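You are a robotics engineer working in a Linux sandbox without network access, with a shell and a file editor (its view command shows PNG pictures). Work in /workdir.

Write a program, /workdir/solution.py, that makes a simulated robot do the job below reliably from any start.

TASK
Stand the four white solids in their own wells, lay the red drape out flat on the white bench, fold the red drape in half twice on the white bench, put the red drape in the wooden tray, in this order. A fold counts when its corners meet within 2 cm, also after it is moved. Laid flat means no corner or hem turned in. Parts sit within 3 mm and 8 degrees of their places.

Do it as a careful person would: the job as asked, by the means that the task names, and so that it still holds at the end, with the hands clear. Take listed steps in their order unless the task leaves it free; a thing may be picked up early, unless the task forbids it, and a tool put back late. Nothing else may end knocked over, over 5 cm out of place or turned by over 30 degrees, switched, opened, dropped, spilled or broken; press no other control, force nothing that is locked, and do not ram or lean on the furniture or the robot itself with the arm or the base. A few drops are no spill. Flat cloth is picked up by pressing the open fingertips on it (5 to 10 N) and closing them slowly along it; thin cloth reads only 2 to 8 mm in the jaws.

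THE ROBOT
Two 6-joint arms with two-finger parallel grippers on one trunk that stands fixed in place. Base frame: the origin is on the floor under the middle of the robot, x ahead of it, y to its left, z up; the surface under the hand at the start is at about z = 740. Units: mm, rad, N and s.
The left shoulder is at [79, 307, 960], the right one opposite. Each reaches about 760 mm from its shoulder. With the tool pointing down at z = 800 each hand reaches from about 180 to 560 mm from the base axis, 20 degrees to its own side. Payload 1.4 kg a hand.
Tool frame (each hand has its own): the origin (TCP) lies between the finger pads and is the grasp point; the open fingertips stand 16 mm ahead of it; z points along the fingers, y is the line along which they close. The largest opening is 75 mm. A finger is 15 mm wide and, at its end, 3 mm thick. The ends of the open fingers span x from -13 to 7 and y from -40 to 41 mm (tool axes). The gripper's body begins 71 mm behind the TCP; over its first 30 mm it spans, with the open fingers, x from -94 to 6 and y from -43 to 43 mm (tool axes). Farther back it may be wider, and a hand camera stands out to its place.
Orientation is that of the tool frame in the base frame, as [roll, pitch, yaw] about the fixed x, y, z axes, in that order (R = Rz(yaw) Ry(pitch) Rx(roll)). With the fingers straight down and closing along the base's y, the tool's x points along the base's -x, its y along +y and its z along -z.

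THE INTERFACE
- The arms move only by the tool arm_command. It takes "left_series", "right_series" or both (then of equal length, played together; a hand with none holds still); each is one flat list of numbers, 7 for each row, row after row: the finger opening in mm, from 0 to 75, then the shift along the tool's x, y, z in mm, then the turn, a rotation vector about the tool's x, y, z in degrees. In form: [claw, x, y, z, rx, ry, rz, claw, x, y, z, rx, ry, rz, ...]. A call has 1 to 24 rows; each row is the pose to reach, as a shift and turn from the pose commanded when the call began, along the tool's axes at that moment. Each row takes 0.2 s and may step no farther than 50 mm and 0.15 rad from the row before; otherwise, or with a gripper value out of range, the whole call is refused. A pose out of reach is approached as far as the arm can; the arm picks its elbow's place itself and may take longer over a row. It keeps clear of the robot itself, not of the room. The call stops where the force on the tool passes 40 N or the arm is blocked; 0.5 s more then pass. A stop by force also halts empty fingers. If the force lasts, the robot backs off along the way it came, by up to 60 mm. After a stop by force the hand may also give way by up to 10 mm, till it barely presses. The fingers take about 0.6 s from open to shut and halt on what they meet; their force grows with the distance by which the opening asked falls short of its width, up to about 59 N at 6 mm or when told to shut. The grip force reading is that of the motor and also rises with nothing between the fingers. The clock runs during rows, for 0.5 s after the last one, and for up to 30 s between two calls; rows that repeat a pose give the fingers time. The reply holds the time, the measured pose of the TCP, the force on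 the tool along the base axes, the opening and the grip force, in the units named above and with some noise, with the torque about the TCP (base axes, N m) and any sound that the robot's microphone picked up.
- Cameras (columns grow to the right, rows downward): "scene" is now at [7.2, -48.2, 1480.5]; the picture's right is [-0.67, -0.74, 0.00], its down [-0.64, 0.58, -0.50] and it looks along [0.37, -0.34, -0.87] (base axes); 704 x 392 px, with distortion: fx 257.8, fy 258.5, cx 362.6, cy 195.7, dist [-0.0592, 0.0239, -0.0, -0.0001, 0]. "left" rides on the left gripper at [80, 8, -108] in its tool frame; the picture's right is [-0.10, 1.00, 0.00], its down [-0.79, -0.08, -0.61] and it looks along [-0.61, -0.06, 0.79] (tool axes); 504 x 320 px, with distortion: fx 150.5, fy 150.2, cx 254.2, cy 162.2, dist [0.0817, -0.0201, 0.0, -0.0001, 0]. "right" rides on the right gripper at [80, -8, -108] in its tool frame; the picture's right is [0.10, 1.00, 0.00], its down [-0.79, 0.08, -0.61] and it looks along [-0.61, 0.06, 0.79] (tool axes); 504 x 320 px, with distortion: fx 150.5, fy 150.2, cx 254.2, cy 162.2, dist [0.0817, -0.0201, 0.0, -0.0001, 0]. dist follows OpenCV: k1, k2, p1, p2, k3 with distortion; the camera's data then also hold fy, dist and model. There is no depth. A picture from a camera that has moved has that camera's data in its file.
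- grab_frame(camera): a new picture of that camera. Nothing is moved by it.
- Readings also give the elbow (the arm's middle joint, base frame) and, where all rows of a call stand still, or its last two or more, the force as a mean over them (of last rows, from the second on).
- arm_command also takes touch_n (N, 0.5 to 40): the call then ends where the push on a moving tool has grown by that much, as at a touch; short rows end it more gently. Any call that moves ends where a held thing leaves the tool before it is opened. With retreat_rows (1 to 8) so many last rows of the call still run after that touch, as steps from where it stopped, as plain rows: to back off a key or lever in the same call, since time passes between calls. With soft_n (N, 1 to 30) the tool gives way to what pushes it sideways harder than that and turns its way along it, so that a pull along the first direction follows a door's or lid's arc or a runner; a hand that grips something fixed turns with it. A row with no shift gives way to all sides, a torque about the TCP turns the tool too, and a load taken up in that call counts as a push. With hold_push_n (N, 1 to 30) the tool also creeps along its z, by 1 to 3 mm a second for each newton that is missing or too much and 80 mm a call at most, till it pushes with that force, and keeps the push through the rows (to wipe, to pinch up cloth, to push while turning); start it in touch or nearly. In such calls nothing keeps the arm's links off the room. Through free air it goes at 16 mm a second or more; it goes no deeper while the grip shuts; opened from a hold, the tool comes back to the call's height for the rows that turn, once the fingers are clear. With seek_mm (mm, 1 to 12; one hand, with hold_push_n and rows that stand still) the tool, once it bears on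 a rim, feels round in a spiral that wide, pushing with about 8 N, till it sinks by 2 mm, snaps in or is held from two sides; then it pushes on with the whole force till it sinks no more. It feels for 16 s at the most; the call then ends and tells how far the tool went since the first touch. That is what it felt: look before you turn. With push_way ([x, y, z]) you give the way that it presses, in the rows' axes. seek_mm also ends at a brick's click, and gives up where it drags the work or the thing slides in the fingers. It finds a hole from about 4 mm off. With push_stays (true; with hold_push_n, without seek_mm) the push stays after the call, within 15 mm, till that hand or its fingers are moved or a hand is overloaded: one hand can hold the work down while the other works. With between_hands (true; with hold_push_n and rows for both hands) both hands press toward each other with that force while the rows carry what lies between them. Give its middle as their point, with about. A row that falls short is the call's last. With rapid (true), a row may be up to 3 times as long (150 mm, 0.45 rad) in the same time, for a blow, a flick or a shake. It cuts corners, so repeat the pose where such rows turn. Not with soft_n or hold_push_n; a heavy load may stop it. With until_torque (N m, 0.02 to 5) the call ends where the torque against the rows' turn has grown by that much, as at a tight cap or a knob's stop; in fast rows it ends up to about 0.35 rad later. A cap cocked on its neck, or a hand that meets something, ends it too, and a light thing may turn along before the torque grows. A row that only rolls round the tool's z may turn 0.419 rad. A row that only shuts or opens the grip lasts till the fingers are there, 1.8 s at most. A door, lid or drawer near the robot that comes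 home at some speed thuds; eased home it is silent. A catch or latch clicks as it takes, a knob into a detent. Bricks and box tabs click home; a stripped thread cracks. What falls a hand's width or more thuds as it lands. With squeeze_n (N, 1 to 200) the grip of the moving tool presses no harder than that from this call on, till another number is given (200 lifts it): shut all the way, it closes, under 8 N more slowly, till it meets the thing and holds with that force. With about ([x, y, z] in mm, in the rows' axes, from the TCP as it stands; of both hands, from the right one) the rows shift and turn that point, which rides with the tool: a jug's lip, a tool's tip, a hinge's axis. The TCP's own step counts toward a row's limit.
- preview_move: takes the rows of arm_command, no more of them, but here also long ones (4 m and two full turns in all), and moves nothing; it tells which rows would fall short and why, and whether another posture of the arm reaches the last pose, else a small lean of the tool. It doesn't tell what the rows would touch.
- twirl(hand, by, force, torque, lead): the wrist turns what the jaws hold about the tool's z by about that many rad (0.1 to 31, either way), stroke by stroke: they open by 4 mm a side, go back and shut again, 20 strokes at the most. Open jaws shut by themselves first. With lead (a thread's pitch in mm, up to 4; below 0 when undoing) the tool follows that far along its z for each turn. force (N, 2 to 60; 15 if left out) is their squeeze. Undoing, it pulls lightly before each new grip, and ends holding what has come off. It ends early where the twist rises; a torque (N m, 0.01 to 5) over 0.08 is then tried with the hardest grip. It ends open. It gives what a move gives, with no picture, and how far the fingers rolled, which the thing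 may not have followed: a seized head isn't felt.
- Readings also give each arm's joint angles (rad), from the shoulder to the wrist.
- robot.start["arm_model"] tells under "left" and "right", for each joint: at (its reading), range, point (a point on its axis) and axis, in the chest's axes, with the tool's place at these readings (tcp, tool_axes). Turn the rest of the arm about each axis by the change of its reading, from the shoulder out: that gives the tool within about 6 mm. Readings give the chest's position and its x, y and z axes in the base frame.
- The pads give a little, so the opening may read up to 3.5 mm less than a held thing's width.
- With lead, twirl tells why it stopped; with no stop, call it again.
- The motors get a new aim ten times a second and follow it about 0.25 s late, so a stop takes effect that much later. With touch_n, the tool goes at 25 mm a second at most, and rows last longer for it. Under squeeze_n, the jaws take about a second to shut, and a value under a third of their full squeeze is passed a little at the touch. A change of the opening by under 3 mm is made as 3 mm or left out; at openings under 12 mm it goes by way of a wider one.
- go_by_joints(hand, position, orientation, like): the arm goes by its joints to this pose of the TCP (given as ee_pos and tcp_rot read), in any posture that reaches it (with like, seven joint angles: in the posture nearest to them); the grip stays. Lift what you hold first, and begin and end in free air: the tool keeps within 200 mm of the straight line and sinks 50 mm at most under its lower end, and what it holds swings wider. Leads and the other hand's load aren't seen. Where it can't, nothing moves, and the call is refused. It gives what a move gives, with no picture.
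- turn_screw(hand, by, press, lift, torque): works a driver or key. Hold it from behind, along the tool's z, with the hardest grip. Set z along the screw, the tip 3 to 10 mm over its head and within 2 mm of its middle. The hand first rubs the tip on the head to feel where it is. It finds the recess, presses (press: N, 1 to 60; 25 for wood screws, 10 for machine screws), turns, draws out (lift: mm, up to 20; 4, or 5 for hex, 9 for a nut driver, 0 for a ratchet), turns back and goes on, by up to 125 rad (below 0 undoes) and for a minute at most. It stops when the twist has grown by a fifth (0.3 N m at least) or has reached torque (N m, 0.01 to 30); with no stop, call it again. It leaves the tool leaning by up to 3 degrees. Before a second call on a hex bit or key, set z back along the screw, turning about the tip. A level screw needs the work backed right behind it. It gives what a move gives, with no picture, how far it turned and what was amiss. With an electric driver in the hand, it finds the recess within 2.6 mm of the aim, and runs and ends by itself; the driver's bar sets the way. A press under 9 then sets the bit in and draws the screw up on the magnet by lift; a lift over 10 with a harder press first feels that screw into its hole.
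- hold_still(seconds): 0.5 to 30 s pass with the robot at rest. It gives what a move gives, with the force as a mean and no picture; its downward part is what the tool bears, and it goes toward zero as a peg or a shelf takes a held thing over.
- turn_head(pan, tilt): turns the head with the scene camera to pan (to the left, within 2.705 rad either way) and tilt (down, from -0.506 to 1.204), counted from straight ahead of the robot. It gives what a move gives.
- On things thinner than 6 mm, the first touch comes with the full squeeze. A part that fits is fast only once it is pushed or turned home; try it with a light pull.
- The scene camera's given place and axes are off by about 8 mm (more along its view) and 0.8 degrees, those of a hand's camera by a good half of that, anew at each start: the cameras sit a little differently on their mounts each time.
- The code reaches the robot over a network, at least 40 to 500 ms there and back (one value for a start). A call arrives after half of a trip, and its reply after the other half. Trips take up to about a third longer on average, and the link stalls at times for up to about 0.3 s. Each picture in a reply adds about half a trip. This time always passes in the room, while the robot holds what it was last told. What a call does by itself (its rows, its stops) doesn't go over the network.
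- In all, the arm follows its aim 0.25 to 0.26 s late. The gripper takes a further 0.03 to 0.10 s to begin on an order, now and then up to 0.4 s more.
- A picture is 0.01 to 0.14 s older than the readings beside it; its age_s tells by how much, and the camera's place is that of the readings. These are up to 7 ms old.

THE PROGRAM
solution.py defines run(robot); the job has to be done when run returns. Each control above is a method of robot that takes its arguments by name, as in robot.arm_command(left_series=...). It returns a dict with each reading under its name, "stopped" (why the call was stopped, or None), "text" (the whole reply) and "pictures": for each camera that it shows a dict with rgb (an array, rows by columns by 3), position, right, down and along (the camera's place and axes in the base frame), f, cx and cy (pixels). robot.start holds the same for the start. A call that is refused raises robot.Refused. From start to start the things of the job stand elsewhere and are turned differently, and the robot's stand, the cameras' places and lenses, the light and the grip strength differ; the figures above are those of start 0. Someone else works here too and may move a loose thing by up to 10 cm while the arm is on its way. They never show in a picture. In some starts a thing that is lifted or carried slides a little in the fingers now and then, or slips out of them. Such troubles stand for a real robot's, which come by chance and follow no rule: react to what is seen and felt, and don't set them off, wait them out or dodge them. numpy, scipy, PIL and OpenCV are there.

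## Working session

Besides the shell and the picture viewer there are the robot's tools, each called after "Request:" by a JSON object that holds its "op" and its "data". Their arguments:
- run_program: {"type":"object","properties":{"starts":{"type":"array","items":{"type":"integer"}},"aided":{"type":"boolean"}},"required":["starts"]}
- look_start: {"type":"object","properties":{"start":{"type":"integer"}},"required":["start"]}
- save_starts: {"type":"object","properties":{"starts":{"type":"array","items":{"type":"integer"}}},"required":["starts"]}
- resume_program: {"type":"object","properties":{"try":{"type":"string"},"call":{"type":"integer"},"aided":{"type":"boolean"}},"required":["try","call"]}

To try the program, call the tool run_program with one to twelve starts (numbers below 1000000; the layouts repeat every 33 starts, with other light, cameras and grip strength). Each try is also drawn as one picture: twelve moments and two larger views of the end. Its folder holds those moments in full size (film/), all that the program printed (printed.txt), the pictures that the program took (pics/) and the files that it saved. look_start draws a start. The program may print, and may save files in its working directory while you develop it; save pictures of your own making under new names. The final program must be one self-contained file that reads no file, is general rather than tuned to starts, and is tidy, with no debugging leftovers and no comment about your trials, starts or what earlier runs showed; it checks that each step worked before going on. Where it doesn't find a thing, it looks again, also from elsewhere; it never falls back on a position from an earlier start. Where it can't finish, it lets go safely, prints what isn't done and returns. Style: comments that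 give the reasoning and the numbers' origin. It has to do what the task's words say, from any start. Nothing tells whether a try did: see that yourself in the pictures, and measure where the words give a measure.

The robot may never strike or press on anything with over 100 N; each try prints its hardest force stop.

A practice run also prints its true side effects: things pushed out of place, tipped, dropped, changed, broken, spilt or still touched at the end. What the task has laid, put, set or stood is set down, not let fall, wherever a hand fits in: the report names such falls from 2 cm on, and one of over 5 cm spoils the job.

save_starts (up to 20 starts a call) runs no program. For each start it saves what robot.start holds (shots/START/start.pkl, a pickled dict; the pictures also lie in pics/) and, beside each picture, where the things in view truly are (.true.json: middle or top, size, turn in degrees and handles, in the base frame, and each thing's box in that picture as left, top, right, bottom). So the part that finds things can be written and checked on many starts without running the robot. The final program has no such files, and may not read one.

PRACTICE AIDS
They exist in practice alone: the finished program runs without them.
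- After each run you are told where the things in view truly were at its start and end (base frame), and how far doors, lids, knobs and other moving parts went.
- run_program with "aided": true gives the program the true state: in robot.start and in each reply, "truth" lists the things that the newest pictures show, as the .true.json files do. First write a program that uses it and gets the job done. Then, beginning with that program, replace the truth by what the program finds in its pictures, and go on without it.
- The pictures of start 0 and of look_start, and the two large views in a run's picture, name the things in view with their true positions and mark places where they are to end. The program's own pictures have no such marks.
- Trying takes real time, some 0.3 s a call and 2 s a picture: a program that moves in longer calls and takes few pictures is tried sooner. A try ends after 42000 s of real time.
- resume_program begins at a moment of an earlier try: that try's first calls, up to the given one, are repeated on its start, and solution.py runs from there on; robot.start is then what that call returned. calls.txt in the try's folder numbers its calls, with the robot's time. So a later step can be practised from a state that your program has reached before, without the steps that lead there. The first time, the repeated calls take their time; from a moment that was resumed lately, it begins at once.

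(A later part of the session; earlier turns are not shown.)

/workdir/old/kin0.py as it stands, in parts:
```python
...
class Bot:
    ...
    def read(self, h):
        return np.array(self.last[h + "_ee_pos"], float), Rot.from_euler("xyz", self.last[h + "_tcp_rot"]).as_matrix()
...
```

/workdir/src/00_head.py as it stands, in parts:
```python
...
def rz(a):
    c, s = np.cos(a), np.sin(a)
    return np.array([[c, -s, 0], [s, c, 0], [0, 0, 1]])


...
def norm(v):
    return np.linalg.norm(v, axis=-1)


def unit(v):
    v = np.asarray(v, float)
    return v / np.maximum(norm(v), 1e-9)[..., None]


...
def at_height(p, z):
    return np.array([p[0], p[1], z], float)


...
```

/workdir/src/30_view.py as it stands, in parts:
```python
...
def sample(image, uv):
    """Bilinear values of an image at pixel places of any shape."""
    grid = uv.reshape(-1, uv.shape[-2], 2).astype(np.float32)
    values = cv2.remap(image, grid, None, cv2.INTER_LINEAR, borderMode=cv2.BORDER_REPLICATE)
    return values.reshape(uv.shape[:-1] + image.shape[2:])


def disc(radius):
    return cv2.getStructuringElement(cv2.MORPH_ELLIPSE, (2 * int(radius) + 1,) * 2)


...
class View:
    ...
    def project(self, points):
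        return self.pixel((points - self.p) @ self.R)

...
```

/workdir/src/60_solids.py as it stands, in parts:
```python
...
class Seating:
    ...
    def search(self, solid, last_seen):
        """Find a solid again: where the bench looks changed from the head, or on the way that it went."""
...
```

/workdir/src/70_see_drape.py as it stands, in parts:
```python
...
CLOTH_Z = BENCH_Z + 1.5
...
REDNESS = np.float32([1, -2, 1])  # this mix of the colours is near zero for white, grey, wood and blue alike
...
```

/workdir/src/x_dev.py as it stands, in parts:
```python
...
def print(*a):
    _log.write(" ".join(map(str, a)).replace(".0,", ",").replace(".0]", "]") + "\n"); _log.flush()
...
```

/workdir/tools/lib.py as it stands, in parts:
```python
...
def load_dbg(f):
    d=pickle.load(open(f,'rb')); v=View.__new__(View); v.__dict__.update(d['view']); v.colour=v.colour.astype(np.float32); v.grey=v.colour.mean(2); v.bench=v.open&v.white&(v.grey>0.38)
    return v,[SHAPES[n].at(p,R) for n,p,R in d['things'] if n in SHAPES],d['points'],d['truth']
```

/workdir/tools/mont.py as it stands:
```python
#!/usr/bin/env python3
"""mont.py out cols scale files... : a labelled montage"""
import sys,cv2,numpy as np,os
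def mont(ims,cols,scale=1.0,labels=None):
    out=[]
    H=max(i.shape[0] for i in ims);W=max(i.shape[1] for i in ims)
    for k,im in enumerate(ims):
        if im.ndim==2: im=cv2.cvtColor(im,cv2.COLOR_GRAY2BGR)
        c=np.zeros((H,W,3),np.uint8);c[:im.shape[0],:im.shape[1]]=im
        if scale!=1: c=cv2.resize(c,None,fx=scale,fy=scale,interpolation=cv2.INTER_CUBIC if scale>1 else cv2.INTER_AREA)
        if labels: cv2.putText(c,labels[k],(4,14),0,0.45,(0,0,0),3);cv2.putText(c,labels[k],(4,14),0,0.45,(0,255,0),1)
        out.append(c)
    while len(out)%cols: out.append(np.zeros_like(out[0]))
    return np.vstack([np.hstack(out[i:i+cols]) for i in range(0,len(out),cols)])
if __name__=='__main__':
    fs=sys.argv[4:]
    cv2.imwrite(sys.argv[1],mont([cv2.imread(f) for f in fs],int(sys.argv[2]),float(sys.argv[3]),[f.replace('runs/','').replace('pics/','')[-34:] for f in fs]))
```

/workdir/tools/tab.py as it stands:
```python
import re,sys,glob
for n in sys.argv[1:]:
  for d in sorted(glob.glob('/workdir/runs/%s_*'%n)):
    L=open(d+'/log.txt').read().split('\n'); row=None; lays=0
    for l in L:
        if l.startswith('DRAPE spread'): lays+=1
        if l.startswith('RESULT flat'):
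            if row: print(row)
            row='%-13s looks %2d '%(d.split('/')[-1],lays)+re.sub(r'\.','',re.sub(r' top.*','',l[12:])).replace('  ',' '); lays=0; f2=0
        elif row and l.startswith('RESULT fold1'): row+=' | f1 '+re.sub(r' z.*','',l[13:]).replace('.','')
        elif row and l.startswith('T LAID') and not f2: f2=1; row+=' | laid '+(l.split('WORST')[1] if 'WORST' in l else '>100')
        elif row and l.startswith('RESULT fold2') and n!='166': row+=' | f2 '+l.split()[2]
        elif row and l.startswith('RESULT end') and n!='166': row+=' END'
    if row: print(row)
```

```bash
cd /workdir && cat src/60_solids.py; cat src/x_dev.py src/x_full.py src/x_drape.py; cat /tmp/cv.py
```

```text
# --------------------------------------------------------- seating the solids

SOLIDS = [CUBE, HEXAGON, CYLINDER, BALL]  # the round ones last: they leave the fingers most choice
PAD = np.array([-2.0, 0.0, 5.0])  # the point between the pads that is put on a solid's axis
WELL_DEPTH = 16.0
BALL_SINKS = 24.0 - np.sqrt(24.0 ** 2 - 17.0 ** 2)  # it rests on its well's rim
DIP = np.radians(12)  # a tilt that lets a corner of the foot some 5 mm into the well


def grip_pose(solid, lean):
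    """The tool's pose with the pads on a ball's middle or on the upper half of a prism."""
    R = solid.R @ tool_turn(0, lean)
    rise = 0.0 if solid.name == BALL.name else 0.22 * solid.height
    return solid.place(rise * UP) - R @ PAD, R


def seated_pose(shape, holder):
    sinks = BALL_SINKS if shape.name == BALL.name else WELL_DEPTH
    return shape.at(holder.place(WELLS[shape.name][0] + (shape.height / 2 - sinks) * UP), holder.R)


def askew(seat, views, others):
    """Fits of a solid that has one side of its foot in its well and leans out of it."""
    for way, tilt in itertools.product(np.arange(8) * np.pi / 4, (0.4, 0.85)):
        R = turn_matrix(tilt * level(way)) @ seat.R
        middle = seat.p + 0.5 * seat.height * (R[:, 2] - UP) + 0.45 * seat.across * np.sin(tilt) * UP
        yield fit_solid(seat.at(middle, R), views, others, (6, 6, 4, 0.2, 0.2, 0.2), (7, 5, 4, 3, 2, 2))


def holds(arm, solid):
    return arm.claw == 0 and -5 < arm.width - solid.across < 1.5


class Seating:
    """The first step: each solid into its well."""

    def __init__(self, cell):
        self.cell = cell
        self.faint = set()  # the names of the solids that a hand's camera has missed although they were there
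        self.relayed = set()

    def run(self):
        cell = self.cell
        self.locate(SOLIDS, [cell.board.p], 190)
        # Beyond 660 mm a well takes a lean so flat that the hand's camera meets the bench.
        beyond = norm((cell.holder.p - cell.nearest_arm(cell.holder.p).shoulder)[:2]) + 54 - 660
        if beyond > 0:
            self.fetch_holder(np.clip(beyond + 15, 25, 70))
        self.finish()

    def finish(self):
        """Go on till every solid is seen to sit in its well."""
        cell = self.cell
        for _ in range(20):
            if len(cell.seated) == len(SOLIDS):
                self.check()
                if len(cell.seated) == len(SOLIDS):
                    return
            self.next_move()
        raise Failed("the solids would not all go into their wells")

    def others(self, *solids):
        """What may hide a part of these solids."""
        names = [solid.name for solid in solids]
        return [other for other in (self.cell.holder, *self.cell.solids.values()) if other.name not in names]

    def locate(self, shapes, places, radius):
        """Look for solids round one place after the other, then at the likeliest one from new sides."""
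        cell, views, found = self.cell, [[] for _ in places], [[(0.0, None)] for _ in places]

        def weakest(i):
            return min(map(first, found[i]))

        for visit in range(len(places) + 2):
            i = visit if visit < len(places) else max(range(len(places)), key=weakest)
            views[i] += cell.inspect(cell.nearest_arm(places[i]), at_height(places[i], BENCH_Z + 35), 260, 5)
            floors = [0.0, HOLDER.height] if len(shapes) == 1 and cell.holder.gap(places[i]) < radius else [0.0]
            if views[i]:
                found[i] = find_solids(shapes, views[i], places[i], radius, floors, self.others(*shapes))
                print("locate", places[i][:2], *["%.2f %s" % (s, (miss(b) or "")[9:]) for s, b in found[i]])  # dev
            # The more views agree, the less likely is a fit by chance.
            if weakest(i) > (0.45 if visit == i else 0.3):
                break
        best = max(range(len(places)), key=weakest)
        if weakest(best) < 0.2:
            raise Failed("a solid is nowhere to be seen")
        cell.solids.update({solid.name: solid for _, solid in found[best]})

    def search(self, solid, last_seen):
        """Find a solid again: where the bench looks changed from the head, or on the way that it went."""
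        cell, way = self.cell, np.array([solid.p, last_seen + 1]) * [1, 1, 0]
        cell.seated.discard(solid.name)
        view = cell.glance()
        ratio = np.log((view.grey + 0.05) / (cell.first_glance.grey + 0.05))
        changed = (abs(ratio - np.median(ratio)) > 0.08) & view.white & view.open & cell.first_glance.open
        change = cv2.GaussianBlur(from_above(view, changed, BENCH_Z + 15), (0, 0), 20 / MAP_STEP)
        change[cell.edge_gap(MAP) < 10] = 0
        for known in [other.p for other in self.others(solid, HOLDER)] + cell.vacated:
            change[norm((MAP - known)[..., :2]) < 55] = 0
        change /= 1 + (segment_distance(MAP, *way) / 200) ** 2
        places = []
        while change.max() > 0.08 and len(places) < 3:
            places.append(MAP[np.unravel_index(change.argmax(), change.shape)])
            print("search", solid.name, places[-1], "%.2f" % change.max())  # dev
            change[norm(MAP - places[-1]) < 120] = 0
        for place in np.linspace(*way, 5):
            places += [place] * all(norm(place - p) > 100 for p in places)
        places.sort(key=lambda place: segment_distance(place, *way) > 110)
        self.locate([solid], [at_height(p, BENCH_Z + 20) for p in places], 120)
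        if norm(cell.solids[solid.name].p - solid.p) < 10:
            self.faint.add(solid.name)

    def easiest(self, arm, solid, lean, spare):
        """Which of a solid's twins is the easiest to hold with that lean and spare opening."""
        cell, balls = self.cell, hand_balls(solid.across + spare)
        obstacles = cell.obstacles(but=solid)
        # Judged 3 mm higher: it does no harm if the fingertips touch down beside the solid.
        return max(((cell.ease(arm, *grip_pose(twin.raised(3), lean), balls, obstacles), twin)
                    for twin in solid.twins()), key=first)

    def plan(self, solid, goal):
        """The ease, arm, lean and twins of the easiest way to bring solid to goal in one grip."""
        plans = [(-np.inf,)]
        for arm in self.cell.arms:
            for lean in [0.0] if solid.name == BALL.name else LEANS:
                put, end = self.easiest(arm, goal, lean, 12)
                if put > max(plans, key=first)[0]:
                    take, start = self.easiest(arm, solid, lean, 22)
                    plans.append((min(take, put), arm, lean, start, end))
        return max(plans, key=first)

    def relay(self, solid, goal):
        """A plan that stands the solid on a free spot from where one grip gets it to goal."""
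        cell, plans = self.cell, [(-np.inf,)]
        spots = (MAP[::14, ::14] + (BENCH_Z + 5) * UP).reshape(-1, 3)
        room = np.min([thing.gap(spots) for thing in cell.obstacles()] + [cell.edge_gap(spots)], 0)
        spots = spots[(room > 60) & (spots[:, 0] > 240)]
        shoulders = [cell.nearest_arm(p).shoulder for p in (solid.p, goal.p)]
        strain = np.max([abs(norm(spots - shoulder) - 450) for shoulder in shoulders], 0)
        for spot in spots[np.argsort(strain)[:12]]:
            facing = heading(spot - shoulders[1]) + cell.chance.uniform(-0.4, 0.4)
            stand = solid.at(at_height(spot, BENCH_Z + solid.height / 2), rz(facing))
            ease, *way = self.plan(solid, stand)
            plans.append((min(ease, self.plan(stand, goal)[0]), *way))
            if plans[-1][0] > 3 * EASY:
                break
        return max(plans, key=first)

    def next_move(self):
        cell = self.cell
        waiting = [solid for solid in cell.solids.values() if solid.name not in cell.seated]
        for solid in waiting:
            goal = seated_pose(solid, cell.holder)
            ways = [(*self.plan(solid, goal), self.insert)]
            # A ball that is put down may roll away.
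            if ways[0][0] < EASY or ways[0][0] < 2 * EASY and solid.name not in (BALL.name, *self.relayed):
                ways.append((*self.relay(solid, goal), self.set_down))
                self.relayed.add(solid.name)
            ease, *way = max(ways, key=first)
            print(solid.name, way[-1].__name__, ["%.2f" % w[0] for w in ways], way[1:] and (way[0].hand, round(np.degrees(way[1]))), "call", SPY[0].calls)  # dev
            if ease > EASY:
                return self.transfer(*way)
        self.fetch_holder(40)

    def fetch_holder(self, distance):
        """Pull the holder toward the nearer arm, by the way that leaves it the most room."""
        cell = self.cell
        toward = heading(cell.nearest_arm(cell.holder.p).shoulder - cell.holder.p)
        goals = [cell.holder.at(cell.holder.p + distance / np.cos(aside) * level(toward + aside))
                 for aside in (0, -0.3, 0.3, -0.6, 0.6)]
        loose = [thing for thing in cell.obstacles(but=HOLDER) if thing.name not in cell.seated]
        cell.shift(cell.holder, max(goals, key=lambda goal: min(15, room_round(goal, loose))))

    def transfer(self, arm, lean, start, end, finish):
        """Move one solid; after a mishap, put it back or find out where it has got to."""
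        cell, held = self.cell, None
        cell.park([other for other in cell.arms if other is not arm])
        try:
            start, held = self.take(arm, start, lean)
            try:
                cell.move(arm, *grip_pose(start.raised(LIFT), lean), step=15, rest=0)
                finish(arm, held, end)
                cell.vacated.append(start.p)
            except Failed as trouble:
                if not holds(arm, held):
                    raise
                print(f"Putting the {start.name} back: {trouble}.")
                self.set_down(arm, held, start)
                cell.glance()
        except Failed as trouble:
            print(f"Looking for the {start.name} again: {trouble}.")
            last_seen = arm.pose[0] if held else start.p
            cell.let_go([arm], OPEN)
            self.search(start, last_seen)

    def take(self, arm, solid, lean):
        """Look at a solid again on the way down and grip it; gives its pose, and that in the hand."""
        cell, others, views = self.cell, self.others(solid), []
        cell.travel(arm, *grip_pose(solid.raised(LIFT), lean), claw=solid.across + 22, rest=3)
        for height in (35, 10):
            views.append(cell.look(arm))
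            fit = fit_solid(solid, views, others, (5, 5, 1.5, 0, 0, 0.04))
            print("   look", solid.name, "%.2f" % solid_score(fit, views, others, unseen=0.6)[0], miss(fit))  # dev
            if solid_score(fit, views, others, unseen=0.6)[0] > 0.3:
                solid = fit
            elif solid.name not in self.faint:
                raise Failed("it is not where it was seen")
            cell.move(arm, *grip_pose(solid.raised(height), lean), step=12, rest=3)
            if height == 10 and arm.pose[0][2] > arm.goal[0][2] + 8:
                raise Failed("a finger has landed on it")
            cell.settle([arm])
        cell.move(arm, *grip_pose(solid, lean), step=4, rest=1)
        cell.stay([arm], 4, claw=0.0)
        if not holds(arm, solid):
            raise Failed(f"the fingers read {arm.width:.0f} mm on it")
        held = solid.within(*arm.pose)
        # The pads have centred it and squared it up.
        return solid, held.at(held.p * [1, 0, 1], tool_turn(0, lean).T)

    def in_hand(self, arm, held):
        """A view from the hand, and the held solid's pose in the hand as that shows it.

        A solid slides downward, if at all. One view hardly tells a turn between the pads from
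        a shift, least of all if it is end on, so a turn is believed only if it fits clearly better.
        """
        if not holds(arm, held):
            raise Failed("it has slipped out")
        view = self.cell.look(arm)
        expected = held.carried_by(*view.tool)
        slides = -np.arange(0, 25.0)[:, None] * UP
        scores = solid_score(expected, [view], shifts=slides, blur=1.2) + 0.004 * slides[:, 2]
        slid = fit_solid(expected.at(expected.p + slides[scores.argmax()]), [view], (), (0.7, 0.7, 2, 0, 0, 0))
        fits = [(max(solid_score(slid, [view])[0] + 0.15, 0.62), slid)]
        for angle in np.radians([-30, -15, 0, 15, 30]):
            turned = held.at(held.p - PAD).carried_by(PAD, ry(angle)).carried_by(*view.tool)
            turned = fit_solid(turned, [view], (), (2, 0.3, 2, 0, 0.1, 0), (7, 5, 4, 3, 2, 2), view.tool[1])
            fits.append((solid_score(turned, [view])[0] - 0.12 * abs(angle) ** 0.3, turned))
        fit = max(fits, key=first)[1]
        print("   held", np.array([f[0] for f in fits]) * 10, fit.p - expected.p, miss(fit)); show(view, [fit, expected], "held")  # dev
        return view, fit.within(*view.tool)

    def set_down(self, arm, held, goal):
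        cell = self.cell
        cell.travel(arm, *held.carrier(goal.raised(LIFT)), CLEAR_Z + 10, rest=3)
        _, held = self.in_hand(arm, held)
        cell.move(arm, *held.carrier(goal.raised(12)), step=15)
        cell.move(arm, *held.carrier(goal), step=3, push=-2 * UP)
        cell.solids[held.name] = goal.at(at_height(held.carried_by(*arm.pose).p, goal.p[2]))
        cell.let_go([arm], held.across + 14)

    def insert(self, arm, held, goal):
        """Bring the held solid over its well, look at both, put it in and check that it has sunk."""
        cell, seat, height = self.cell, goal.within(self.cell.holder.p, self.cell.holder.R), LIFT
        for _ in range(10):
            if cell.ease(arm, *held.carrier(goal.raised(15)), hand_balls(held.across), self.others(held)) < 0:
                raise Failed("its well is out of reach now")
            pose = held.carrier(goal.raised(height))
            cell.play({arm: arm.swing(*pose, CLEAR_Z + 10) if height == LIFT else arm.line(*pose, 15)}, rest=3)
            view, held = self.in_hand(arm, held)
            if not cell.refind(cell.holder, view, [held.carried_by(*view.tool)]) and height == LIFT:
                cell.glance()
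                cell.travel(arm, *pose, CLEAR_Z + 10, rest=0)
            old, goal = goal, seat.carried_by(cell.holder.p, cell.holder.R)
            if norm(goal.p - old.p) > 15:
                height = LIFT
            elif height == LIFT:
                height = WELL_DEPTH + 25
            else:
                self.lower_into_well(arm, held, goal)
                off = held.carried_by(*arm.pose).p - goal.p
                print("   down", off, arm.force)  # dev
                if off[2] < 7 and norm(off[:2]) < 9:
                    cell.solids[held.name] = goal
                    cell.seated.add(held.name)
                    return cell.let_go([arm], held.across + 14)
                height = LIFT
        raise Failed("it does not go into its well")

    def lower_into_well(self, arm, held, goal):
        """Dip a corner of the foot into the well, slide it to the well's corner and stand it up.

        The well's walls then guide the soft wrist, which can't be aimed to the 1 mm they leave.
        """
        cell = self.cell
        obstacles, balls = cell.obstacles(but=held), hand_balls(held.across)

        def tipped(way, beyond, height, tilt):
            """The tool's pose with the foot's corner at way so far beyond and above the well's."""
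            R = turn_matrix(tilt * np.cross(UP, unit(goal.R @ way))) @ goal.R
            foot = way - held.height / 2 * UP
            corner = goal.place(foot + beyond * unit(way)) + (WELL_DEPTH + height) * UP
            return held.carrier(goal.at(corner - R @ foot, R))

        if held.name == BALL.name:
            cell.move(arm, *held.carrier(goal.raised(12)), step=6)
            cell.settle([arm])
        else:
            way = max(held.corners[:held.sides] * [1, 1, 0],
                      key=lambda way: cell.ease(arm, *tipped(way, 0, -5, DIP), balls, obstacles)
                      + cell.chance.uniform(0, 0.1))
            cell.move(arm, *tipped(way, -9, 9, DIP), step=12)
            cell.settle([arm])
            for *stage, side_push in ((-8, -5, DIP, 0), (5, -9, DIP, 1), (3, -WELL_DEPTH, 0, 1)):
                cell.play({arm: arm.line(*tipped(way, *stage), step=8, rows=5)}, rest=0,
                          push=side_push * unit(goal.R @ way) - 1.5 * UP)
        cell.play({arm: arm.line(*held.carrier(goal), rows=4)}, push=-2 * UP)

    def check(self):
        """Look at the filled holder; a solid that doesn't sit in its well is taken up again."""
        cell = self.cell
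        views = cell.inspect(cell.nearest_arm(cell.holder.p), cell.holder.p + 30 * UP, 230, 4)
        holder = fit_solid(cell.holder, views, self.others(HOLDER), (5, 5, 2, 0, 0, 0.05), edges=wood_edges)
        for solid in self.others(HOLDER):
            seat, others = seated_pose(solid, holder), self.others(solid)
            tilt = 0.0 if solid.name == BALL.name else 0.1
            fit = fit_solid(seat, views, others, (3, 3, 3, tilt, tilt, 0))
            print("check", solid.name, "%.2f" % solid_score(fit, views, others, unseen=0.6)[0], fit.p - seat.p, miss(fit))  # dev
            if (solid_score(fit, views, others, unseen=0.6)[0] < 0.2 or norm(fit.p - seat.p) > 6
                    or fit.R[2, 2] < np.cos(np.radians(6))):
                print(f"The {solid.name} does not sit in its well.")
                cell.seated.discard(solid.name)
                cell.solids[solid.name] = max([fit, *askew(seat, views, others)],
                                              key=lambda fit: solid_score(fit, views, others)[0])
import os, pickle, time, traceback
np.set_printoptions(precision=1, suppress=True, linewidth=170)
T0, LIMIT = time.time(), 3300
_log = open("log.txt", "w")
_texts = open("texts.txt", "w")
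def print(*a):
    _log.write(" ".join(map(str, a)).replace(".0,", ",").replace(".0]", "]") + "\n"); _log.flush()
TRUTH, SPY = {}, []
START = int(os.getcwd().split("start")[-1].split("_")[0]) if "start" in os.getcwd() else -1
def show(view, things, tag, points=(), scale=2):
    im = cv2.resize(np.clip(view.colour[..., ::-1] * 215, 0, 255).astype(np.uint8), None, fx=scale, fy=scale, interpolation=cv2.INTER_CUBIC)
    sets = [t.place(t.edges(view.p)[0]) for t in things if t] + [np.reshape(p, (-1, 3)) for p in points]
    for P, col in zip(sets, itertools.cycle([(0, 255, 0), (255, 0, 0), (0, 255, 255), (255, 0, 255), (255, 255, 0)])):
        for u in view.project(P):
            if abs(u).max() < 5000: cv2.circle(im, tuple(int(round(16 * ((x + .5) * scale - .5))) for x in u), 16 if len(P) > 8 else 40, col, -1, cv2.LINE_AA, 4)
    name = "dbg_%03d_%s" % (SPY[0].calls, tag); cv2.imwrite(name + ".jpg", im)
    v = copy.copy(view); v.evidence = {}; v.colour = v.colour.astype(np.float16); v.grey = None
    pickle.dump(dict(view={k: x for k, x in v.__dict__.items() if k != "camera"}, things=[(t.name, t.p, t.R) for t in things if t], points=points, truth=dict(TRUTH)), open(name + ".pkl", "wb"))
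def miss(solid):
    t = next((t for n, t in TRUTH.items() if n.endswith(solid.name) and "centre" in t), None)
    return t and "vs truth %s tilt %.0f/%d" % (solid.p - t["centre"], np.degrees(np.arccos(min(1, solid.R[2, 2]))), t["tilt"])
class Spy:
    """Counts calls and keeps the truth."""
    def __init__(self, robot):
        self._r = robot; self.start = robot.start; self.Refused = robot.Refused; self.calls = 0; self.truth = TRUTH; SPY.append(self); self._see(robot.start)
    def _see(self, r):
        self.truth.update({t["name"]: t for t in r.get("truth") or []})
    def __getattr__(self, name):
        f = getattr(self._r, name)
        def call(**kw):
            if time.time() - T0 > LIMIT: raise TimeoutError("dev limit")
            self.calls += 1; r = f(**kw); self._see(r)
            _texts.write("%d %s %r\n" % (self.calls, name, {k: v for k, v in r.items() if k in ("text", "stopped")})); _texts.flush()
            return r
        return call
def run(robot):
    try: main(Spy(robot))
    except Exception: print(traceback.format_exc())
    print("real %.0f cpu %.0f" % (time.time() - T0, time.process_time()))
def drape(tag=""):
    d = TRUTH.get("red drape")
    if d: print("DRAPE", tag, d["own_corners"], "open", d["lies_open"], "top", d["top_z"], "call", SPY[0].calls, "real %.0f" % (time.time() - T0))
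def keep(cell, **more):
    g = cell.first_glance, cell.robot, cell.reply; cell.first_glance = cell.robot = cell.reply = None
    def plain(o):
        if isinstance(o, (Arm, Camera, Prism)): return {k: v for k, v in o.__dict__.items() if k != "arm"}
    pickle.dump(dict(arms=[plain(a) for a in cell.arms], cams=[plain(c) for c in cell.cameras.values()], things={k: plain(getattr(cell, k)) for k in ("holder", "tray", "board", "bench")},
                     solids={k: (s.p, s.R) for k, s in cell.solids.items()}, seated=cell.seated, homes={k: (s.p, s.R) for k, s in cell.homes.items()}, more=more), open("keep_%03d.pkl" % SPY[0].calls, "wb"))
    cell.first_glance, cell.robot, cell.reply = g
def restore(robot, run, call):
    d = pickle.load(open("/workdir/runs/%s/keep_%03d.pkl" % (run, call), "rb")); robot.calls = call
    robot.start = dict(pickle.load(open("/workdir/shots/0/start.pkl", "rb")), **{k: v for k, v in robot.start.items() if k != "pictures"})
    c = Cell(robot)
    for o, s in zip(c.arms + list(c.cameras.values()), d["arms"] + d["cams"]): o.__dict__.update(s)
    for k, s in d["things"].items(): o = copy.copy(HOLDER); o.__dict__.update(s); setattr(c, k, o)
    shapes = {s.name: s for s in SOLIDS + [HOLDER, TRAY]}
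    c.solids = {k: shapes[k].at(*v) for k, v in d["solids"].items()}; c.homes = {k: shapes[k].at(*v) for k, v in d["homes"].items()}; c.seated = d["seated"]
    return c, d["more"]
def own(): return np.array(TRUTH["red drape"]["own_corners"], float) * [1, 1, 0] + BENCH_Z * UP
def variant():
    v = open("/tmp/variants").read().split("\n"); open("/tmp/variants", "w").write("\n".join(v[1:])); print("VARIANT", v[0]); return eval("dict(%s)" % v[0])
def tips(cell): print("     tips", *[fingertips(a.pose) for a in cell.arms if a.claw == 0], [a.width for a in cell.arms if a.claw == 0])
def is_corner(p): return "red drape" in TRUTH and "".join(str(i) for i, d in enumerate(norm(own() - p)) if d < 25)
def gaps(n, R):
    """Where the corners lie from the lowest one, in axes R (x toward the free hems)."""
    if "red drape" not in TRUTH: return
    o = np.array(TRUTH["red drape"]["own_corners"], float) @ R
    if n == 1:
        o = o[np.argsort(-o[:, 1])]; pairs = [p[np.argsort(p[:, 2])] for p in (o[:2], o[2:])]
        print("GAPS1", *[(p[1] - p[0]).round() for p in pairs], "worst %.0f" % max(norm(p[1] - p[0]) for p in pairs))
    else:
        o = o[np.argsort(o[:, 2])]; print("GAPS%d" % n, *(o[1:] - o[0]).round(), "worst %.0f xy %.0f" % (cdist(o, o).max(), cdist(o[:, :2], o[:, :2]).max()))
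def inframe(cell, f):
    if "red drape" in TRUTH: print("   FRAME corners", *((np.array(TRUTH["red drape"]["own_corners"]) - f.p) @ f.R).round(), "tips", *[((fingertips(a.pose) - f.p) @ f.R).round() for a in cell.arms if a.claw == 0])
def layers(spine):
    if "red drape" in TRUTH:
        o = np.array(TRUTH["red drape"]["own_corners"], float) @ rz(heading(-spine))
        print("GAPS3", *(o - o.mean(0)).round(), "worst %.0f" % cdist(o, o).max())
FRAME = []
def trace(cell, tag, frame=None, look=None):
    """Corners in their own order, in a frame."""
    if frame is not None: FRAME[:] = [frame]
    if "red drape" not in TRUTH: return
    f = FRAME[0]
    if look is not False: show(cell.look(*([look] if look else [])), [], tag)
    o = (np.array(TRUTH["red drape"]["own_corners"], float) - f.p) @ f.R
    s = lambda v: ",".join("%d" % round(x) for x in v)
    print("T", tag, "x", s(o[:, 0]), "y", s(o[:, 1]), "z", s(o[:, 2]), "top %d" % (TRUTH["red drape"]["top_z"] - 740), *["tip %s w%.1f" % (s((fingertips(a.pose) - f.p) @ f.R), a.width) for a in cell.arms if a.pose[0][2] < 800 or a.claw == 0],
          "WORST %d" % cdist(o, o).max() if cdist(o, o).max() < 100 else "")
def sides(tag):
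    if "red drape" not in TRUTH: return
    d = TRUTH["red drape"]; o = np.array(d["own_corners"], float); s = norm(o - np.roll(o, -1, 0))
    v = np.append(s, norm(o[:2] - o[2:])).round() if "flat" in tag else np.sort(s)[:2].round() if tag == "fold1" else round(cdist(o, o).max())
    print("RESULT", tag, v, "z", o[:, 2] - 740, "top", d["top_z"] - 740, "open", d["lies_open"], "call", SPY[0].calls, "real %.0f" % (time.time() - T0))
def unseated(cell):
    """Practice without the first step: the solids on the board are obstacles."""
    if not cell.seated:
        for s in SOLIDS:
            t = next((t for n, t in TRUTH.items() if n.endswith(s.name) and "centre" in t), None)
            if t: cell.solids[s.name] = s.at(np.array(t["centre"], float))
def close_up(hands, quad):
    try: close_up1(hands, quad)
    except Exception as e: print("close_up", repr(e))
def close_up1(hands, quad):
    """Pictures of the packet's far right corner."""
    cell = hands.cell; spot = quad.corners[3] - 25 * (quad.out[2] + quad.out[3])
    grips = hands.grips(cell.right, dabs(spot, quad.out[3]))
    if grips:
        g = max(grips, key=lambda g: g.R[:, 0] @ unit(quad.corners[3] - quad.p) + g.merit)
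        cell.travel(g.arm, *g.pose(LIFT), claw=75.0, rest=0); cell.move(g.arm, *g.pose(22), step=20, rest=3)
        show(cell.look(g.arm), [], "close", [quad.corners]); cell.move(g.arm, *g.pose(LIFT), rest=0)
def corner_truth(corner, seen, grip, view, inward, strokes):
    t = ""
    if "red drape" in TRUTH:
        o = np.array(TRUTH["red drape"]["own_corners"], float); i = norm((o - corner)[:, :2]).argmin(); s = norm(o - np.roll(o, -1, 0))
        t = "own %d z %d sides %d %d" % (i, o[i, 2] - 740, s[i], s[i - 1]) + (" in %.1f" % ((o[i] - seen[0]) @ inward) if seen else "")
    print("CORNER", strokes, grip.arm.hand, corner[:2].round(), "lean %d turn %d slant %.2f" % (np.degrees(grip.lean), np.degrees(wrap(heading(grip.pinch.way) - heading(inward))), (view.p - corner) @ inward / (view.p[2] - 740)),
          "blunt %.1f off %s" % (seen[1], (seen[0] - corner)[:2].round()) if seen else "UNSEEN", t, "call", SPY[0].calls)
def again(job): pass


def main(robot):
    globals().update(LIMIT=8400)
    job = Job(robot)
    try: job.run()
    finally: print("DONE", job.done, "calls", robot.calls)
def again(job): pass


def main(robot):
    globals().update(LIMIT=4500)
    exec(dict(l.split(" ", 1) for l in open("/tmp/bystart").read().strip().split("\n")).get(str(START), ""), globals())
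    job = Job(robot); job.seating.run = job.seating.finish = lambda: unseated(job.cell)
    try: job.run()
    finally: print("DONE", job.done, "calls", robot.calls)
exec(open('/workdir/tools/lib.py').read())
import re
tiles=[];rows=[]
for d in sorted(glob.glob('/workdir/runs/167_*')):
    L=[l for l in open(d+'/log.txt') if l.startswith('CORNER')]
    for l in L:
        call=int(l.split()[-1]); f=d+'/dbg_%03d_corner.pkl'%call
        v,_,pts,T=load_dbg(f); o=np.array(T['red drape']['own_corners'],float); place=np.array(pts[0][0])
        i=norm((o-place)[:,:2]).argmin(); hems=[unit((o[(i+k)%4]-o[i])*[1,1,0]) for k in (1,-1)]
        dg=unit(hems[0]+hems[1]); hems=np.array([rz(np.pi/4)@dg,rz(-np.pi/4)@dg])
        steps = np.arange(-35, 75)
        spots = at_height(place, CLOTH_Z) + np.dstack(np.meshgrid(steps, steps, indexing="ij")) @ hems
        redness = sample(cv2.GaussianBlur(v.colour @ REDNESS, (0, 0), 0.5), v.project(spots))
        cloth = cv2.morphologyEx(np.uint8(redness > np.maximum(0.45 * cv2.dilate(redness, disc(3)), 0.06)), cv2.MORPH_OPEN, disc(1))
        P=np.argwhere(cloth)
        s=(v.p-place)@hems.T/(v.p[2]-740); sa,sl=(s[0]+s[1])/2**.5,(s[0]-s[1])/2**.5
        tip=P[P.sum(1)<=P.sum(1).min()+1].mean(0); t=tip.round().astype(int)
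        m=np.array([np.median(r[:, at + 8:at + 45].argmax(0)) for r, at in ((cloth, t[1]), (cloth.T, t[0]))])
        e=tip-m; ea,el=(e[0]+e[1])/2**.5,(e[0]-e[1])/2**.5
        z=o[i,2]-740; inn=re.search(r' in (\S+)',l)
        rows.append((z,'%s %3d k%s z%2d in%5s slant %5.2f %5.2f off %5.1f %5.1f  zest %5.1f'%(d[-3:],call,l.split()[1],z,inn[1] if inn else '',sa,sl,ea,el,-el/sl)))
        im=np.clip(sample(v.colour,v.project(spots))*215,0,255).astype(np.uint8)[...,::-1]
        im=cv2.resize(im,None,fx=1.5,fy=1.5); cv2.putText(im,'%s/%d z%d'%(d[-3:],call,z),(2,12),0,.42,(255,0,0),1); cv2.putText(im,'%.1f %.1f'%(sa,sl),(2,26),0,.42,(255,0,0),1)
        tiles.append((z,im))
for z,r in sorted(rows,reverse=True): print(r)
tiles=[t for z,t in sorted(tiles,key=lambda t:-t[0])][:32]+[t for (z,t),(_,r) in zip(tiles,rows) if r[:3] in('141','136','143') and float(r.split('off')[1].split()[0])>6 and z<4]
while len(tiles)%8: tiles.append(tiles[0]*0)
cv2.imwrite('/workdir/v/a.png',np.vstack([np.hstack(tiles[i:i+8]) for i in range(0,len(tiles),8)]))
```

```bash
cd /workdir && cat > /tmp/cv2.py <<'E'
exec(open('/workdir/tools/lib.py').read())
import re
def seen2(view, place, hems):
    steps = np.arange(-35, 75)
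    spots = at_height(place, CLOTH_Z) + np.dstack(np.meshgrid(steps, steps, indexing="ij")) @ hems
    redness = sample(cv2.GaussianBlur(view.colour @ REDNESS, (0, 0), 0.5), view.project(spots))
    cloth = np.uint8(redness > np.maximum(0.45 * cv2.dilate(redness, disc(3)), 0.06))
    cloth = cv2.morphologyEx(cloth, cv2.MORPH_OPEN, disc(1))
    if cloth.mean() < 0.1:
        return None
    points, meeting = np.argwhere(cloth), np.array([35, 35])
    for _ in range(2):
        meeting = np.array([np.median(rows[:, at + 12:at + 48].argmax(0))
                            for rows, at in ((cloth, int(meeting[1])), (cloth.T, int(meeting[0])))])
    tip = points[points.sum(1) <= points.sum(1).min() + 1].mean(0)
    return meeting-35, norm(tip - meeting), cloth.mean()
rows=[]
for d in sorted(glob.glob('/workdir/runs/167_*')):
    L=[l for l in open(d+'/log.txt') if l.startswith('CORNER')]
    for l in L:
        call=int(l.split()[-1]); f=d+'/dbg_%03d_corner.pkl'%call
        v,_,pts,T=load_dbg(f); o=np.array(T['red drape']['own_corners'],float); place=np.array(pts[0][0])
        i=norm((o-place)[:,:2]).argmin(); hems=[unit((o[(i+k)%4]-o[i])*[1,1,0]) for k in (1,-1)]
        dg=unit(hems[0]+hems[1]); hems=np.array([rz(np.pi/4)@dg,rz(-np.pi/4)@dg])
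        r=seen2(v,place,hems)
        z=o[i,2]-740; inn=re.search(r' in (\S+)',l)
        rows.append((r[1] if r else 99,'%s %3d k%s own%d z%2d in%5s %s'%(d[-3:],call,l.split()[1],i,z,inn[1] if inn else '', 'm %s off %.1f cover %.2f'%r if r else None)))
for z,r in sorted(rows,reverse=True): print(r)
E
python3 /tmp/cv2.py
```

```text
Traceback (most recent call last):
  File "/tmp/cv2.py", line 1, in <module>
    exec(open('/workdir/tools/lib.py').read())
    ~~~~^^^^^^^^^^^^^^^^^^^^^^^^^^^^^^^^^^^^^^
  File "<string>", line 4, in <module>
  File "/workdir/tools/mont.py", line 3, in <module>
    import sys,cv2,numpy as np,os
  File "/tmp/cv2.py", line 1, in <module>
    exec(open('/workdir/tools/lib.py').read())
    ~~~~^^^^^^^^^^^^^^^^^^^^^^^^^^^^^^^^^^^^^^
  File "<string>", line 4, in <module>
ImportError: cannot import name 'mont' from partially initialized module 'mont' (most likely due to a circular import) (/workdir/tools/mont.py)
```

```bash
cd /workdir && mv /tmp/cv2.py /tmp/corn2.py && rm -rf /tmp/__pycache__ && python3 /tmp/corn2.py
```

```text
146 409 k0 own1 z16 in  3.8 m [-12.5   0. ] off 19.0 cover 0.52
143 243 k2 own1 z 1 in 25.7 m [-1.  8.] off 18.6 cover 0.42
133 432 k1 own1 z25 in 25.1 m [  0.  -15.5] off 17.0 cover 0.53
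143 227 k0 own1 z 1 in 27.7 m [-4.   4.5] off 13.5 cover 0.47
143 235 k1 own1 z 1 in 24.8 m [-2.  7.] off 12.8 cover 0.44
136 237 k1 own0 z 1 in 11.1 m [-2. -7.] off 11.6 cover 0.52
132 232 k0 own3 z27 in      m [-23.5  -2. ] off 11.5 cover 0.59
133 424 k0 own1 z 9 in 43.0 m [-3. -5.] off 11.3 cover 0.49
136 245 k2 own0 z 1 in 11.7 m [-3. -8.] off 11.3 cover 0.54
141 248 k0 own3 z 1 in  4.5 m [-9.  3.] off 11.3 cover 0.49
136 229 k0 own0 z 1 in  9.0 m [ 0. -6.] off 10.8 cover 0.51
140 527 k0 own1 z11 in 15.3 m [-6. -1.] off 10.4 cover 0.50
143 341 k0 own1 z 9 in 10.3 m [-1.  2.] off 8.6 cover 0.38
156 718 k0 own1 z13 in  9.0 m [-2.  1.] off 8.4 cover 0.43
141 256 k1 own3 z 1 in  3.1 m [-10.   4.] off 8.1 cover 0.50
140 534 k1 own1 z 8 in  6.3 m [-8.  2.] off 8.0 cover 0.49
156 260 k0 own1 z12 in 13.8 m [ 0. -2.] off 7.9 cover 0.48
143 349 k1 own1 z 9 in  9.6 m [-1.  2.] off 7.3 cover 0.41
139 251 k0 own1 z10 in  7.8 m [ 2. -5.] off 7.2 cover 0.48
156 268 k1 own1 z10 in  4.0 m [-2. -3.] off 7.1 cover 0.50
140 515 k1 own2 z 8 in  0.7 m [ 0. -4.] off 6.8 cover 0.49
140 218 k1 own3 z 2 in  2.7 m [-10.   6.] off 6.5 cover 0.48
140 521 k0 own0 z 5 in -0.2 m [7. 2.] off 6.3 cover 0.34
140 210 k0 own3 z 2 in  4.1 m [-8.  3.] off 6.2 cover 0.49
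159 273 k0 own3 z 1 in  6.6 m [-19.   9.] off 6.2 cover 0.49
136 358 k0 own2 z 1 in  4.8 m [-4.  3.] off 5.9 cover 0.47
163 208 k0 own2 z 1 in -0.3 m [ 2. -1.] off 5.8 cover 0.40
132 207 k0 own0 z 1 in -0.7 m [-1.  5.] off 5.6 cover 0.44
163 201 k0 own0 z 3 in  3.4 m [ 0. -3.] off 5.5 cover 0.48
140 507 k0 own2 z 7 in  3.0 m [ 0. -3.] off 5.2 cover 0.48
156 726 k1 own1 z11 in  6.9 m [-2.  0.] off 5.2 cover 0.45
143 355 k0 own3 z 1 in  0.7 m [-2. -2.] off 5.1 cover 0.50
156 704 k0 own3 z 6 in  6.6 m [ 0.  -4.5] off 5.1 cover 0.49
146 149 k0 own1 z 1 in  4.1 m [-3. -3.] off 5.1 cover 0.51
136 366 k1 own2 z 1 in  6.2 m [-5.  3.] off 4.9 cover 0.48
140 190 k0 own0 z 1 in  4.7 m [-4. -3.] off 4.8 cover 0.49
136 333 k0 own1 z 1 in  2.3 m [0. 4.] off 4.8 cover 0.47
136 341 k1 own1 z 1 in  3.7 m [-1.   2.5] off 4.5 cover 0.48
159 256 k0 own1 z 8 in  2.2 m [-0.5  2. ] off 4.4 cover 0.46
146 157 k1 own1 z 1 in  0.6 m [-1.5 -3. ] off 4.4 cover 0.50
156 715 k0 own0 z 4 in  0.5 m [2. 2.] off 4.3 cover 0.37
143 363 k1 own3 z 1 in 10.0 m [-15.  -3.] off 4.3 cover 0.60
146 402 k0 own3 z 1 in  3.8 m [-1.  2.] off 4.3 cover 0.41
159 280 k1 own3 z 1 in -2.9 m [-20.5 -20.5] off 4.2 cover 0.74
136 344 k0 own0 z 6 in  3.1 m [-1.   0.5] off 4.2 cover 0.41
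136 355 k0 own3 z 6 in  1.5 m [0. 0.] off 4.0 cover 0.44
132 218 k0 own1 z10 in  3.9 m [-1.  0.] off 4.0 cover 0.40
141 263 k2 own3 z 1 in  2.4 m [-14.   2.] off 4.0 cover 0.54
159 253 k1 own0 z 1 in  8.4 m [ -5. -11.] off 3.9 cover 0.57
132 215 k1 own0 z 1 in  0.0 m [-1.  2.] off 3.9 cover 0.46
159 264 k1 own1 z 8 in  1.5 m [0.  2.5] off 3.8 cover 0.46
156 729 k0 own2 z 1 in  4.5 m [ 1. -5.] off 3.7 cover 0.50
139 262 k0 own0 z 2 in  1.6 m [ 0. -1.] off 3.7 cover 0.37
156 712 k1 own3 z 5 in  4.2 m [-3.  -0.5] off 3.7 cover 0.48
146 167 k0 own2 z 1 in  0.1 m [-3. -2.] off 3.6 cover 0.50
139 268 k0 own2 z 2 in  2.0 m [-3.  1.] off 3.6 cover 0.48
136 352 k1 own0 z 6 in  0.9 m [-1.  2.] off 3.5 cover 0.41
140 518 k0 own3 z12 in  4.7 m [ 1. -3.] off 3.4 cover 0.44
156 277 k0 own0 z 3 in  5.0 m [-9.5 -3. ] off 3.2 cover 0.53
163 211 k0 own3 z 1 in  2.6 m [-3. -1.] off 3.1 cover 0.49
140 198 k1 own0 z 1 in  2.5 m [-3. -3.] off 2.8 cover 0.49
143 338 k1 own0 z 3 in  0.6 m [-2.   1.5] off 2.8 cover 0.47
156 737 k1 own2 z 1 in  3.1 m [ 1. -6.] off 2.8 cover 0.50
159 245 k0 own0 z 1 in  7.1 m [-6. -5.] off 2.6 cover 0.53
143 330 k0 own0 z 4 in  3.5 m [-2.5  1. ] off 2.6 cover 0.47
146 160 k0 own0 z 1 in  4.0 m [-4.  3.] off 2.5 cover 0.41
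141 238 k0 own0 z 4 in -0.7 m [ 3. -4.] off 2.4 cover 0.48
143 352 k0 own2 z 1 in  1.2 m [-0.5 -2. ] off 2.4 cover 0.43
156 274 k0 own3 z 1 in  1.3 m [0. 1.] off 2.3 cover 0.42
146 391 k0 own0 z 1 in  5.1 m [-3. -1.] off 2.3 cover 0.50
139 265 k0 own3 z 1 in -1.3 m [-1. -1.] off 2.2 cover 0.41
139 259 k1 own1 z 8 in 10.7 m [ 0. -4.] off 2.2 cover 0.49
140 201 k0 own1 z 2 in  1.6 m [-1. -1.] off 2.0 cover 0.44
132 226 k1 own1 z 9 in  1.8 m [-1.  1.] off 2.0 cover 0.42
156 271 k0 own2 z 1 in -3.9 m [ 2. -5.] off 1.9 cover 0.41
133 438 k0 own3 z 1 in -2.9 m [ 2. -1.] off 1.8 cover 0.42
140 204 k0 own2 z 6 in  1.6 m [-0.5 -1. ] off 1.7 cover 0.44
146 399 k1 own0 z 1 in  3.7 m [ 0. -3.] off 1.6 cover 0.49
146 406 k0 own2 z 1 in -5.1 m [ 0. -1.] off 1.5 cover 0.44
159 267 k0 own2 z 4 in -1.6 m [-1. -2.] off 1.5 cover 0.44
146 164 k0 own3 z 1 in -3.4 m [ 0. -1.] off 1.5 cover 0.43
156 285 k1 own0 z 2 in  2.8 m [-8. -5.] off 1.4 cover 0.54
133 444 k0 own0 z 3 in -1.7 m [-12.   4.] off 1.3 cover 0.52
163 204 k0 own1 z 1 in -2.2 m [-1. -1.] off 1.2 cover 0.42
141 241 k0 own1 z 1 in  3.1 m [-3.  4.] off 1.2 cover 0.39
141 245 k0 own2 z 1 in -0.4 m [-4.  0.] off 1.1 cover 0.44
132 229 k0 own2 z 1 in  0.5 m [-1. -1.] off 0.8 cover 0.42
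133 435 k0 own2 z 1 in  1.0 m [ 0. -1.] off 0.4 cover 0.43
```

```bash
cd /workdir && python3 tools/tab.py 167; grep -n -A12 "CORNER 0.*call 273" runs/167_start159/log.txt | cut -c1-170; grep -h "RESULT flat" runs/167_*/log.txt
```

```text
167_start132  looks  7 [390 392 383 372 558 527] z [ 1 9 1 27] | f1 [24 33] | f2 55 | f2 5 END
167_start133  looks 16 [383 380 396 388 558 534] z [ 3 25 1 1] | f1 [ 7 33] | f2 130
167_start136  looks 11 [390 386 386 386 549 545] z [6 1 1 6] | f1 [2 3] | f2 10 | f2 10 END
167_start139  looks  6 [385 388 394 388 551 549] z [2 8 2 1] | f1 [ 3 10] | f2 169
167_start140  looks  6 [394 389 393 393 557 552] z [1 2 6 2] | f1 [8 9] | f2 142
167_start140  looks  8 [384 389 389 382 552 539] z [ 5 8 8 12] | f1 [10 12] | f2 19 | f2 15 END
167_start141  looks  7 [389 392 391 396 555 554] z [3 1 1 1] | f1 [4 7] | f2 68 | f2 24 END
167_start143  looks 13 [392 384 390 391 557 543] z [3 9 1 1] | f1 [ 3 12] | f2 20 | f2 12 END
167_start146  looks  4 [388 393 395 390 552 555] z [1 1 1 1] | f1 [5 5] | f2 180
167_start146  looks  6 [393 389 392 396 562 548] z [ 1 16 1 1] | f1 [10 16] | f2 31 | f2 4 END
167_start156  looks  9 [385 384 392 393 560 538] z [ 2 10 1 1] | f1 [ 8 19] | f2 240
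167_start156  looks 15 [387 389 384 386 551 542] z [ 4 11 1 5] | f1 [ 8 25]
167_start159  looks  7 [392 391 389 393 553 554] z [1 8 5 1] | f1 [3 5] | f2 14 | f2 8 END
167_start163  looks  6 [390 385 393 390 554 549] z [3 1 1 1] | f1 [5 6] | f2 21 | f2 24 END
141:CORNER 0 right [637. -17.] lean 40 turn 0 slant 0.10 blunt 6.4 off [20.  7.] own 3 z 1 sides 391 386 in 6.6 call 273
142-   skim [ 0.1  0.1 -0.3]
143-   skimmed [0.2 2.7 1.4] 7.5
144-   dabbed [9.  3.4 4.3] 2.4
145-CORNER 1 right [637. -17.] lean 40 turn 0 slant 0.06 blunt 3.5 off [ 18. -23.] own 3 z 1 sides 392 389 in -2.9 call 280
146-RESULT flat [392. 391. 389. 393. 553. 554.] z [1. 8. 5. 1.] top 9.0 open 0.98 call 280 real 1976
147-   refind holder 0.88 vs truth [5.5 2.8 2.2] tilt 0/0
148-   refind tray 0.90 vs truth [-1.6 -1.4  1.6] tilt 0/0
149-   quad [486.2 176.7] len [391.7 390.9 384.1 392.7] blunt [0.9 6.  1.5 4. ] waves [4.8 1.6 4.1 3.5] area 0.976
150-T before x 194,-198,-193,196 y 197,193,-198,-196 z 1,8,5,1 top 9 
151-   ends [1.  0.6] [-0.5  1.8] [-0.1]
152-   agreement 1.00 left [526.6 354.1] [86.  0.] 0.00 MiddlePleat
153-   agreement 0.97 right [497.9  -4.6] [86. 15.] -0.02 MiddlePleat
RESULT flat [390. 392. 383. 372. 558. 527.] z [ 1.  9.  1. 27.] top 27.0 open 0.99 call 232 real 1295
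RESULT flat [383. 380. 396. 388. 558. 534.] z [ 3. 25.  1.  1.] top 25.0 open 0.99 call 444 real 3262
RESULT flat [390. 386. 386. 386. 549. 545.] z [6. 1. 1. 6.] top 9.0 open 0.99 call 366 real 2176
RESULT flat [385. 388. 394. 388. 551. 549.] z [2. 8. 2. 1.] top 8.0 open 0.99 call 268 real 1667
RESULT flat [394. 389. 393. 393. 557. 552.] z [1. 2. 6. 2.] top 6.0 open 0.98 call 218 real 1320
RESULT flat [384. 389. 389. 382. 552. 539.] z [ 5.  8.  8. 12.] top 12.0 open 0.97 call 534 real 3400
RESULT flat [389. 392. 391. 396. 555. 554.] z [3. 1. 1. 1.] top 7.0 open 0.98 call 263 real 1579
RESULT flat [392. 384. 390. 391. 557. 543.] z [3. 9. 1. 1.] top 9.0 open 0.99 call 363 real 2474
RESULT flat [388. 393. 395. 390. 552. 555.] z [1. 1. 1. 1.] top 6.0 open 0.98 call 167 real 896
RESULT flat [393. 389. 392. 396. 562. 548.] z [ 1. 16.  1.  1.] top 16.0 open 0.99 call 409 real 2715
RESULT flat [385. 384. 392. 393. 560. 538.] z [ 2. 10.  1.  1.] top 10.0 open 0.97 call 285 real 1626
RESULT flat [387. 389. 384. 386. 551. 542.] z [ 4. 11.  1.  5.] top 11.0 open 0.98 call 737 real 4348
RESULT flat [392. 391. 389. 393. 553. 554.] z [1. 8. 5. 1.] top 9.0 open 0.98 call 280 real 1976
RESULT flat [390. 385. 393. 390. 554. 549.] z [3. 1. 1. 1.] top 8.0 open 0.99 call 211 real 1454
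```

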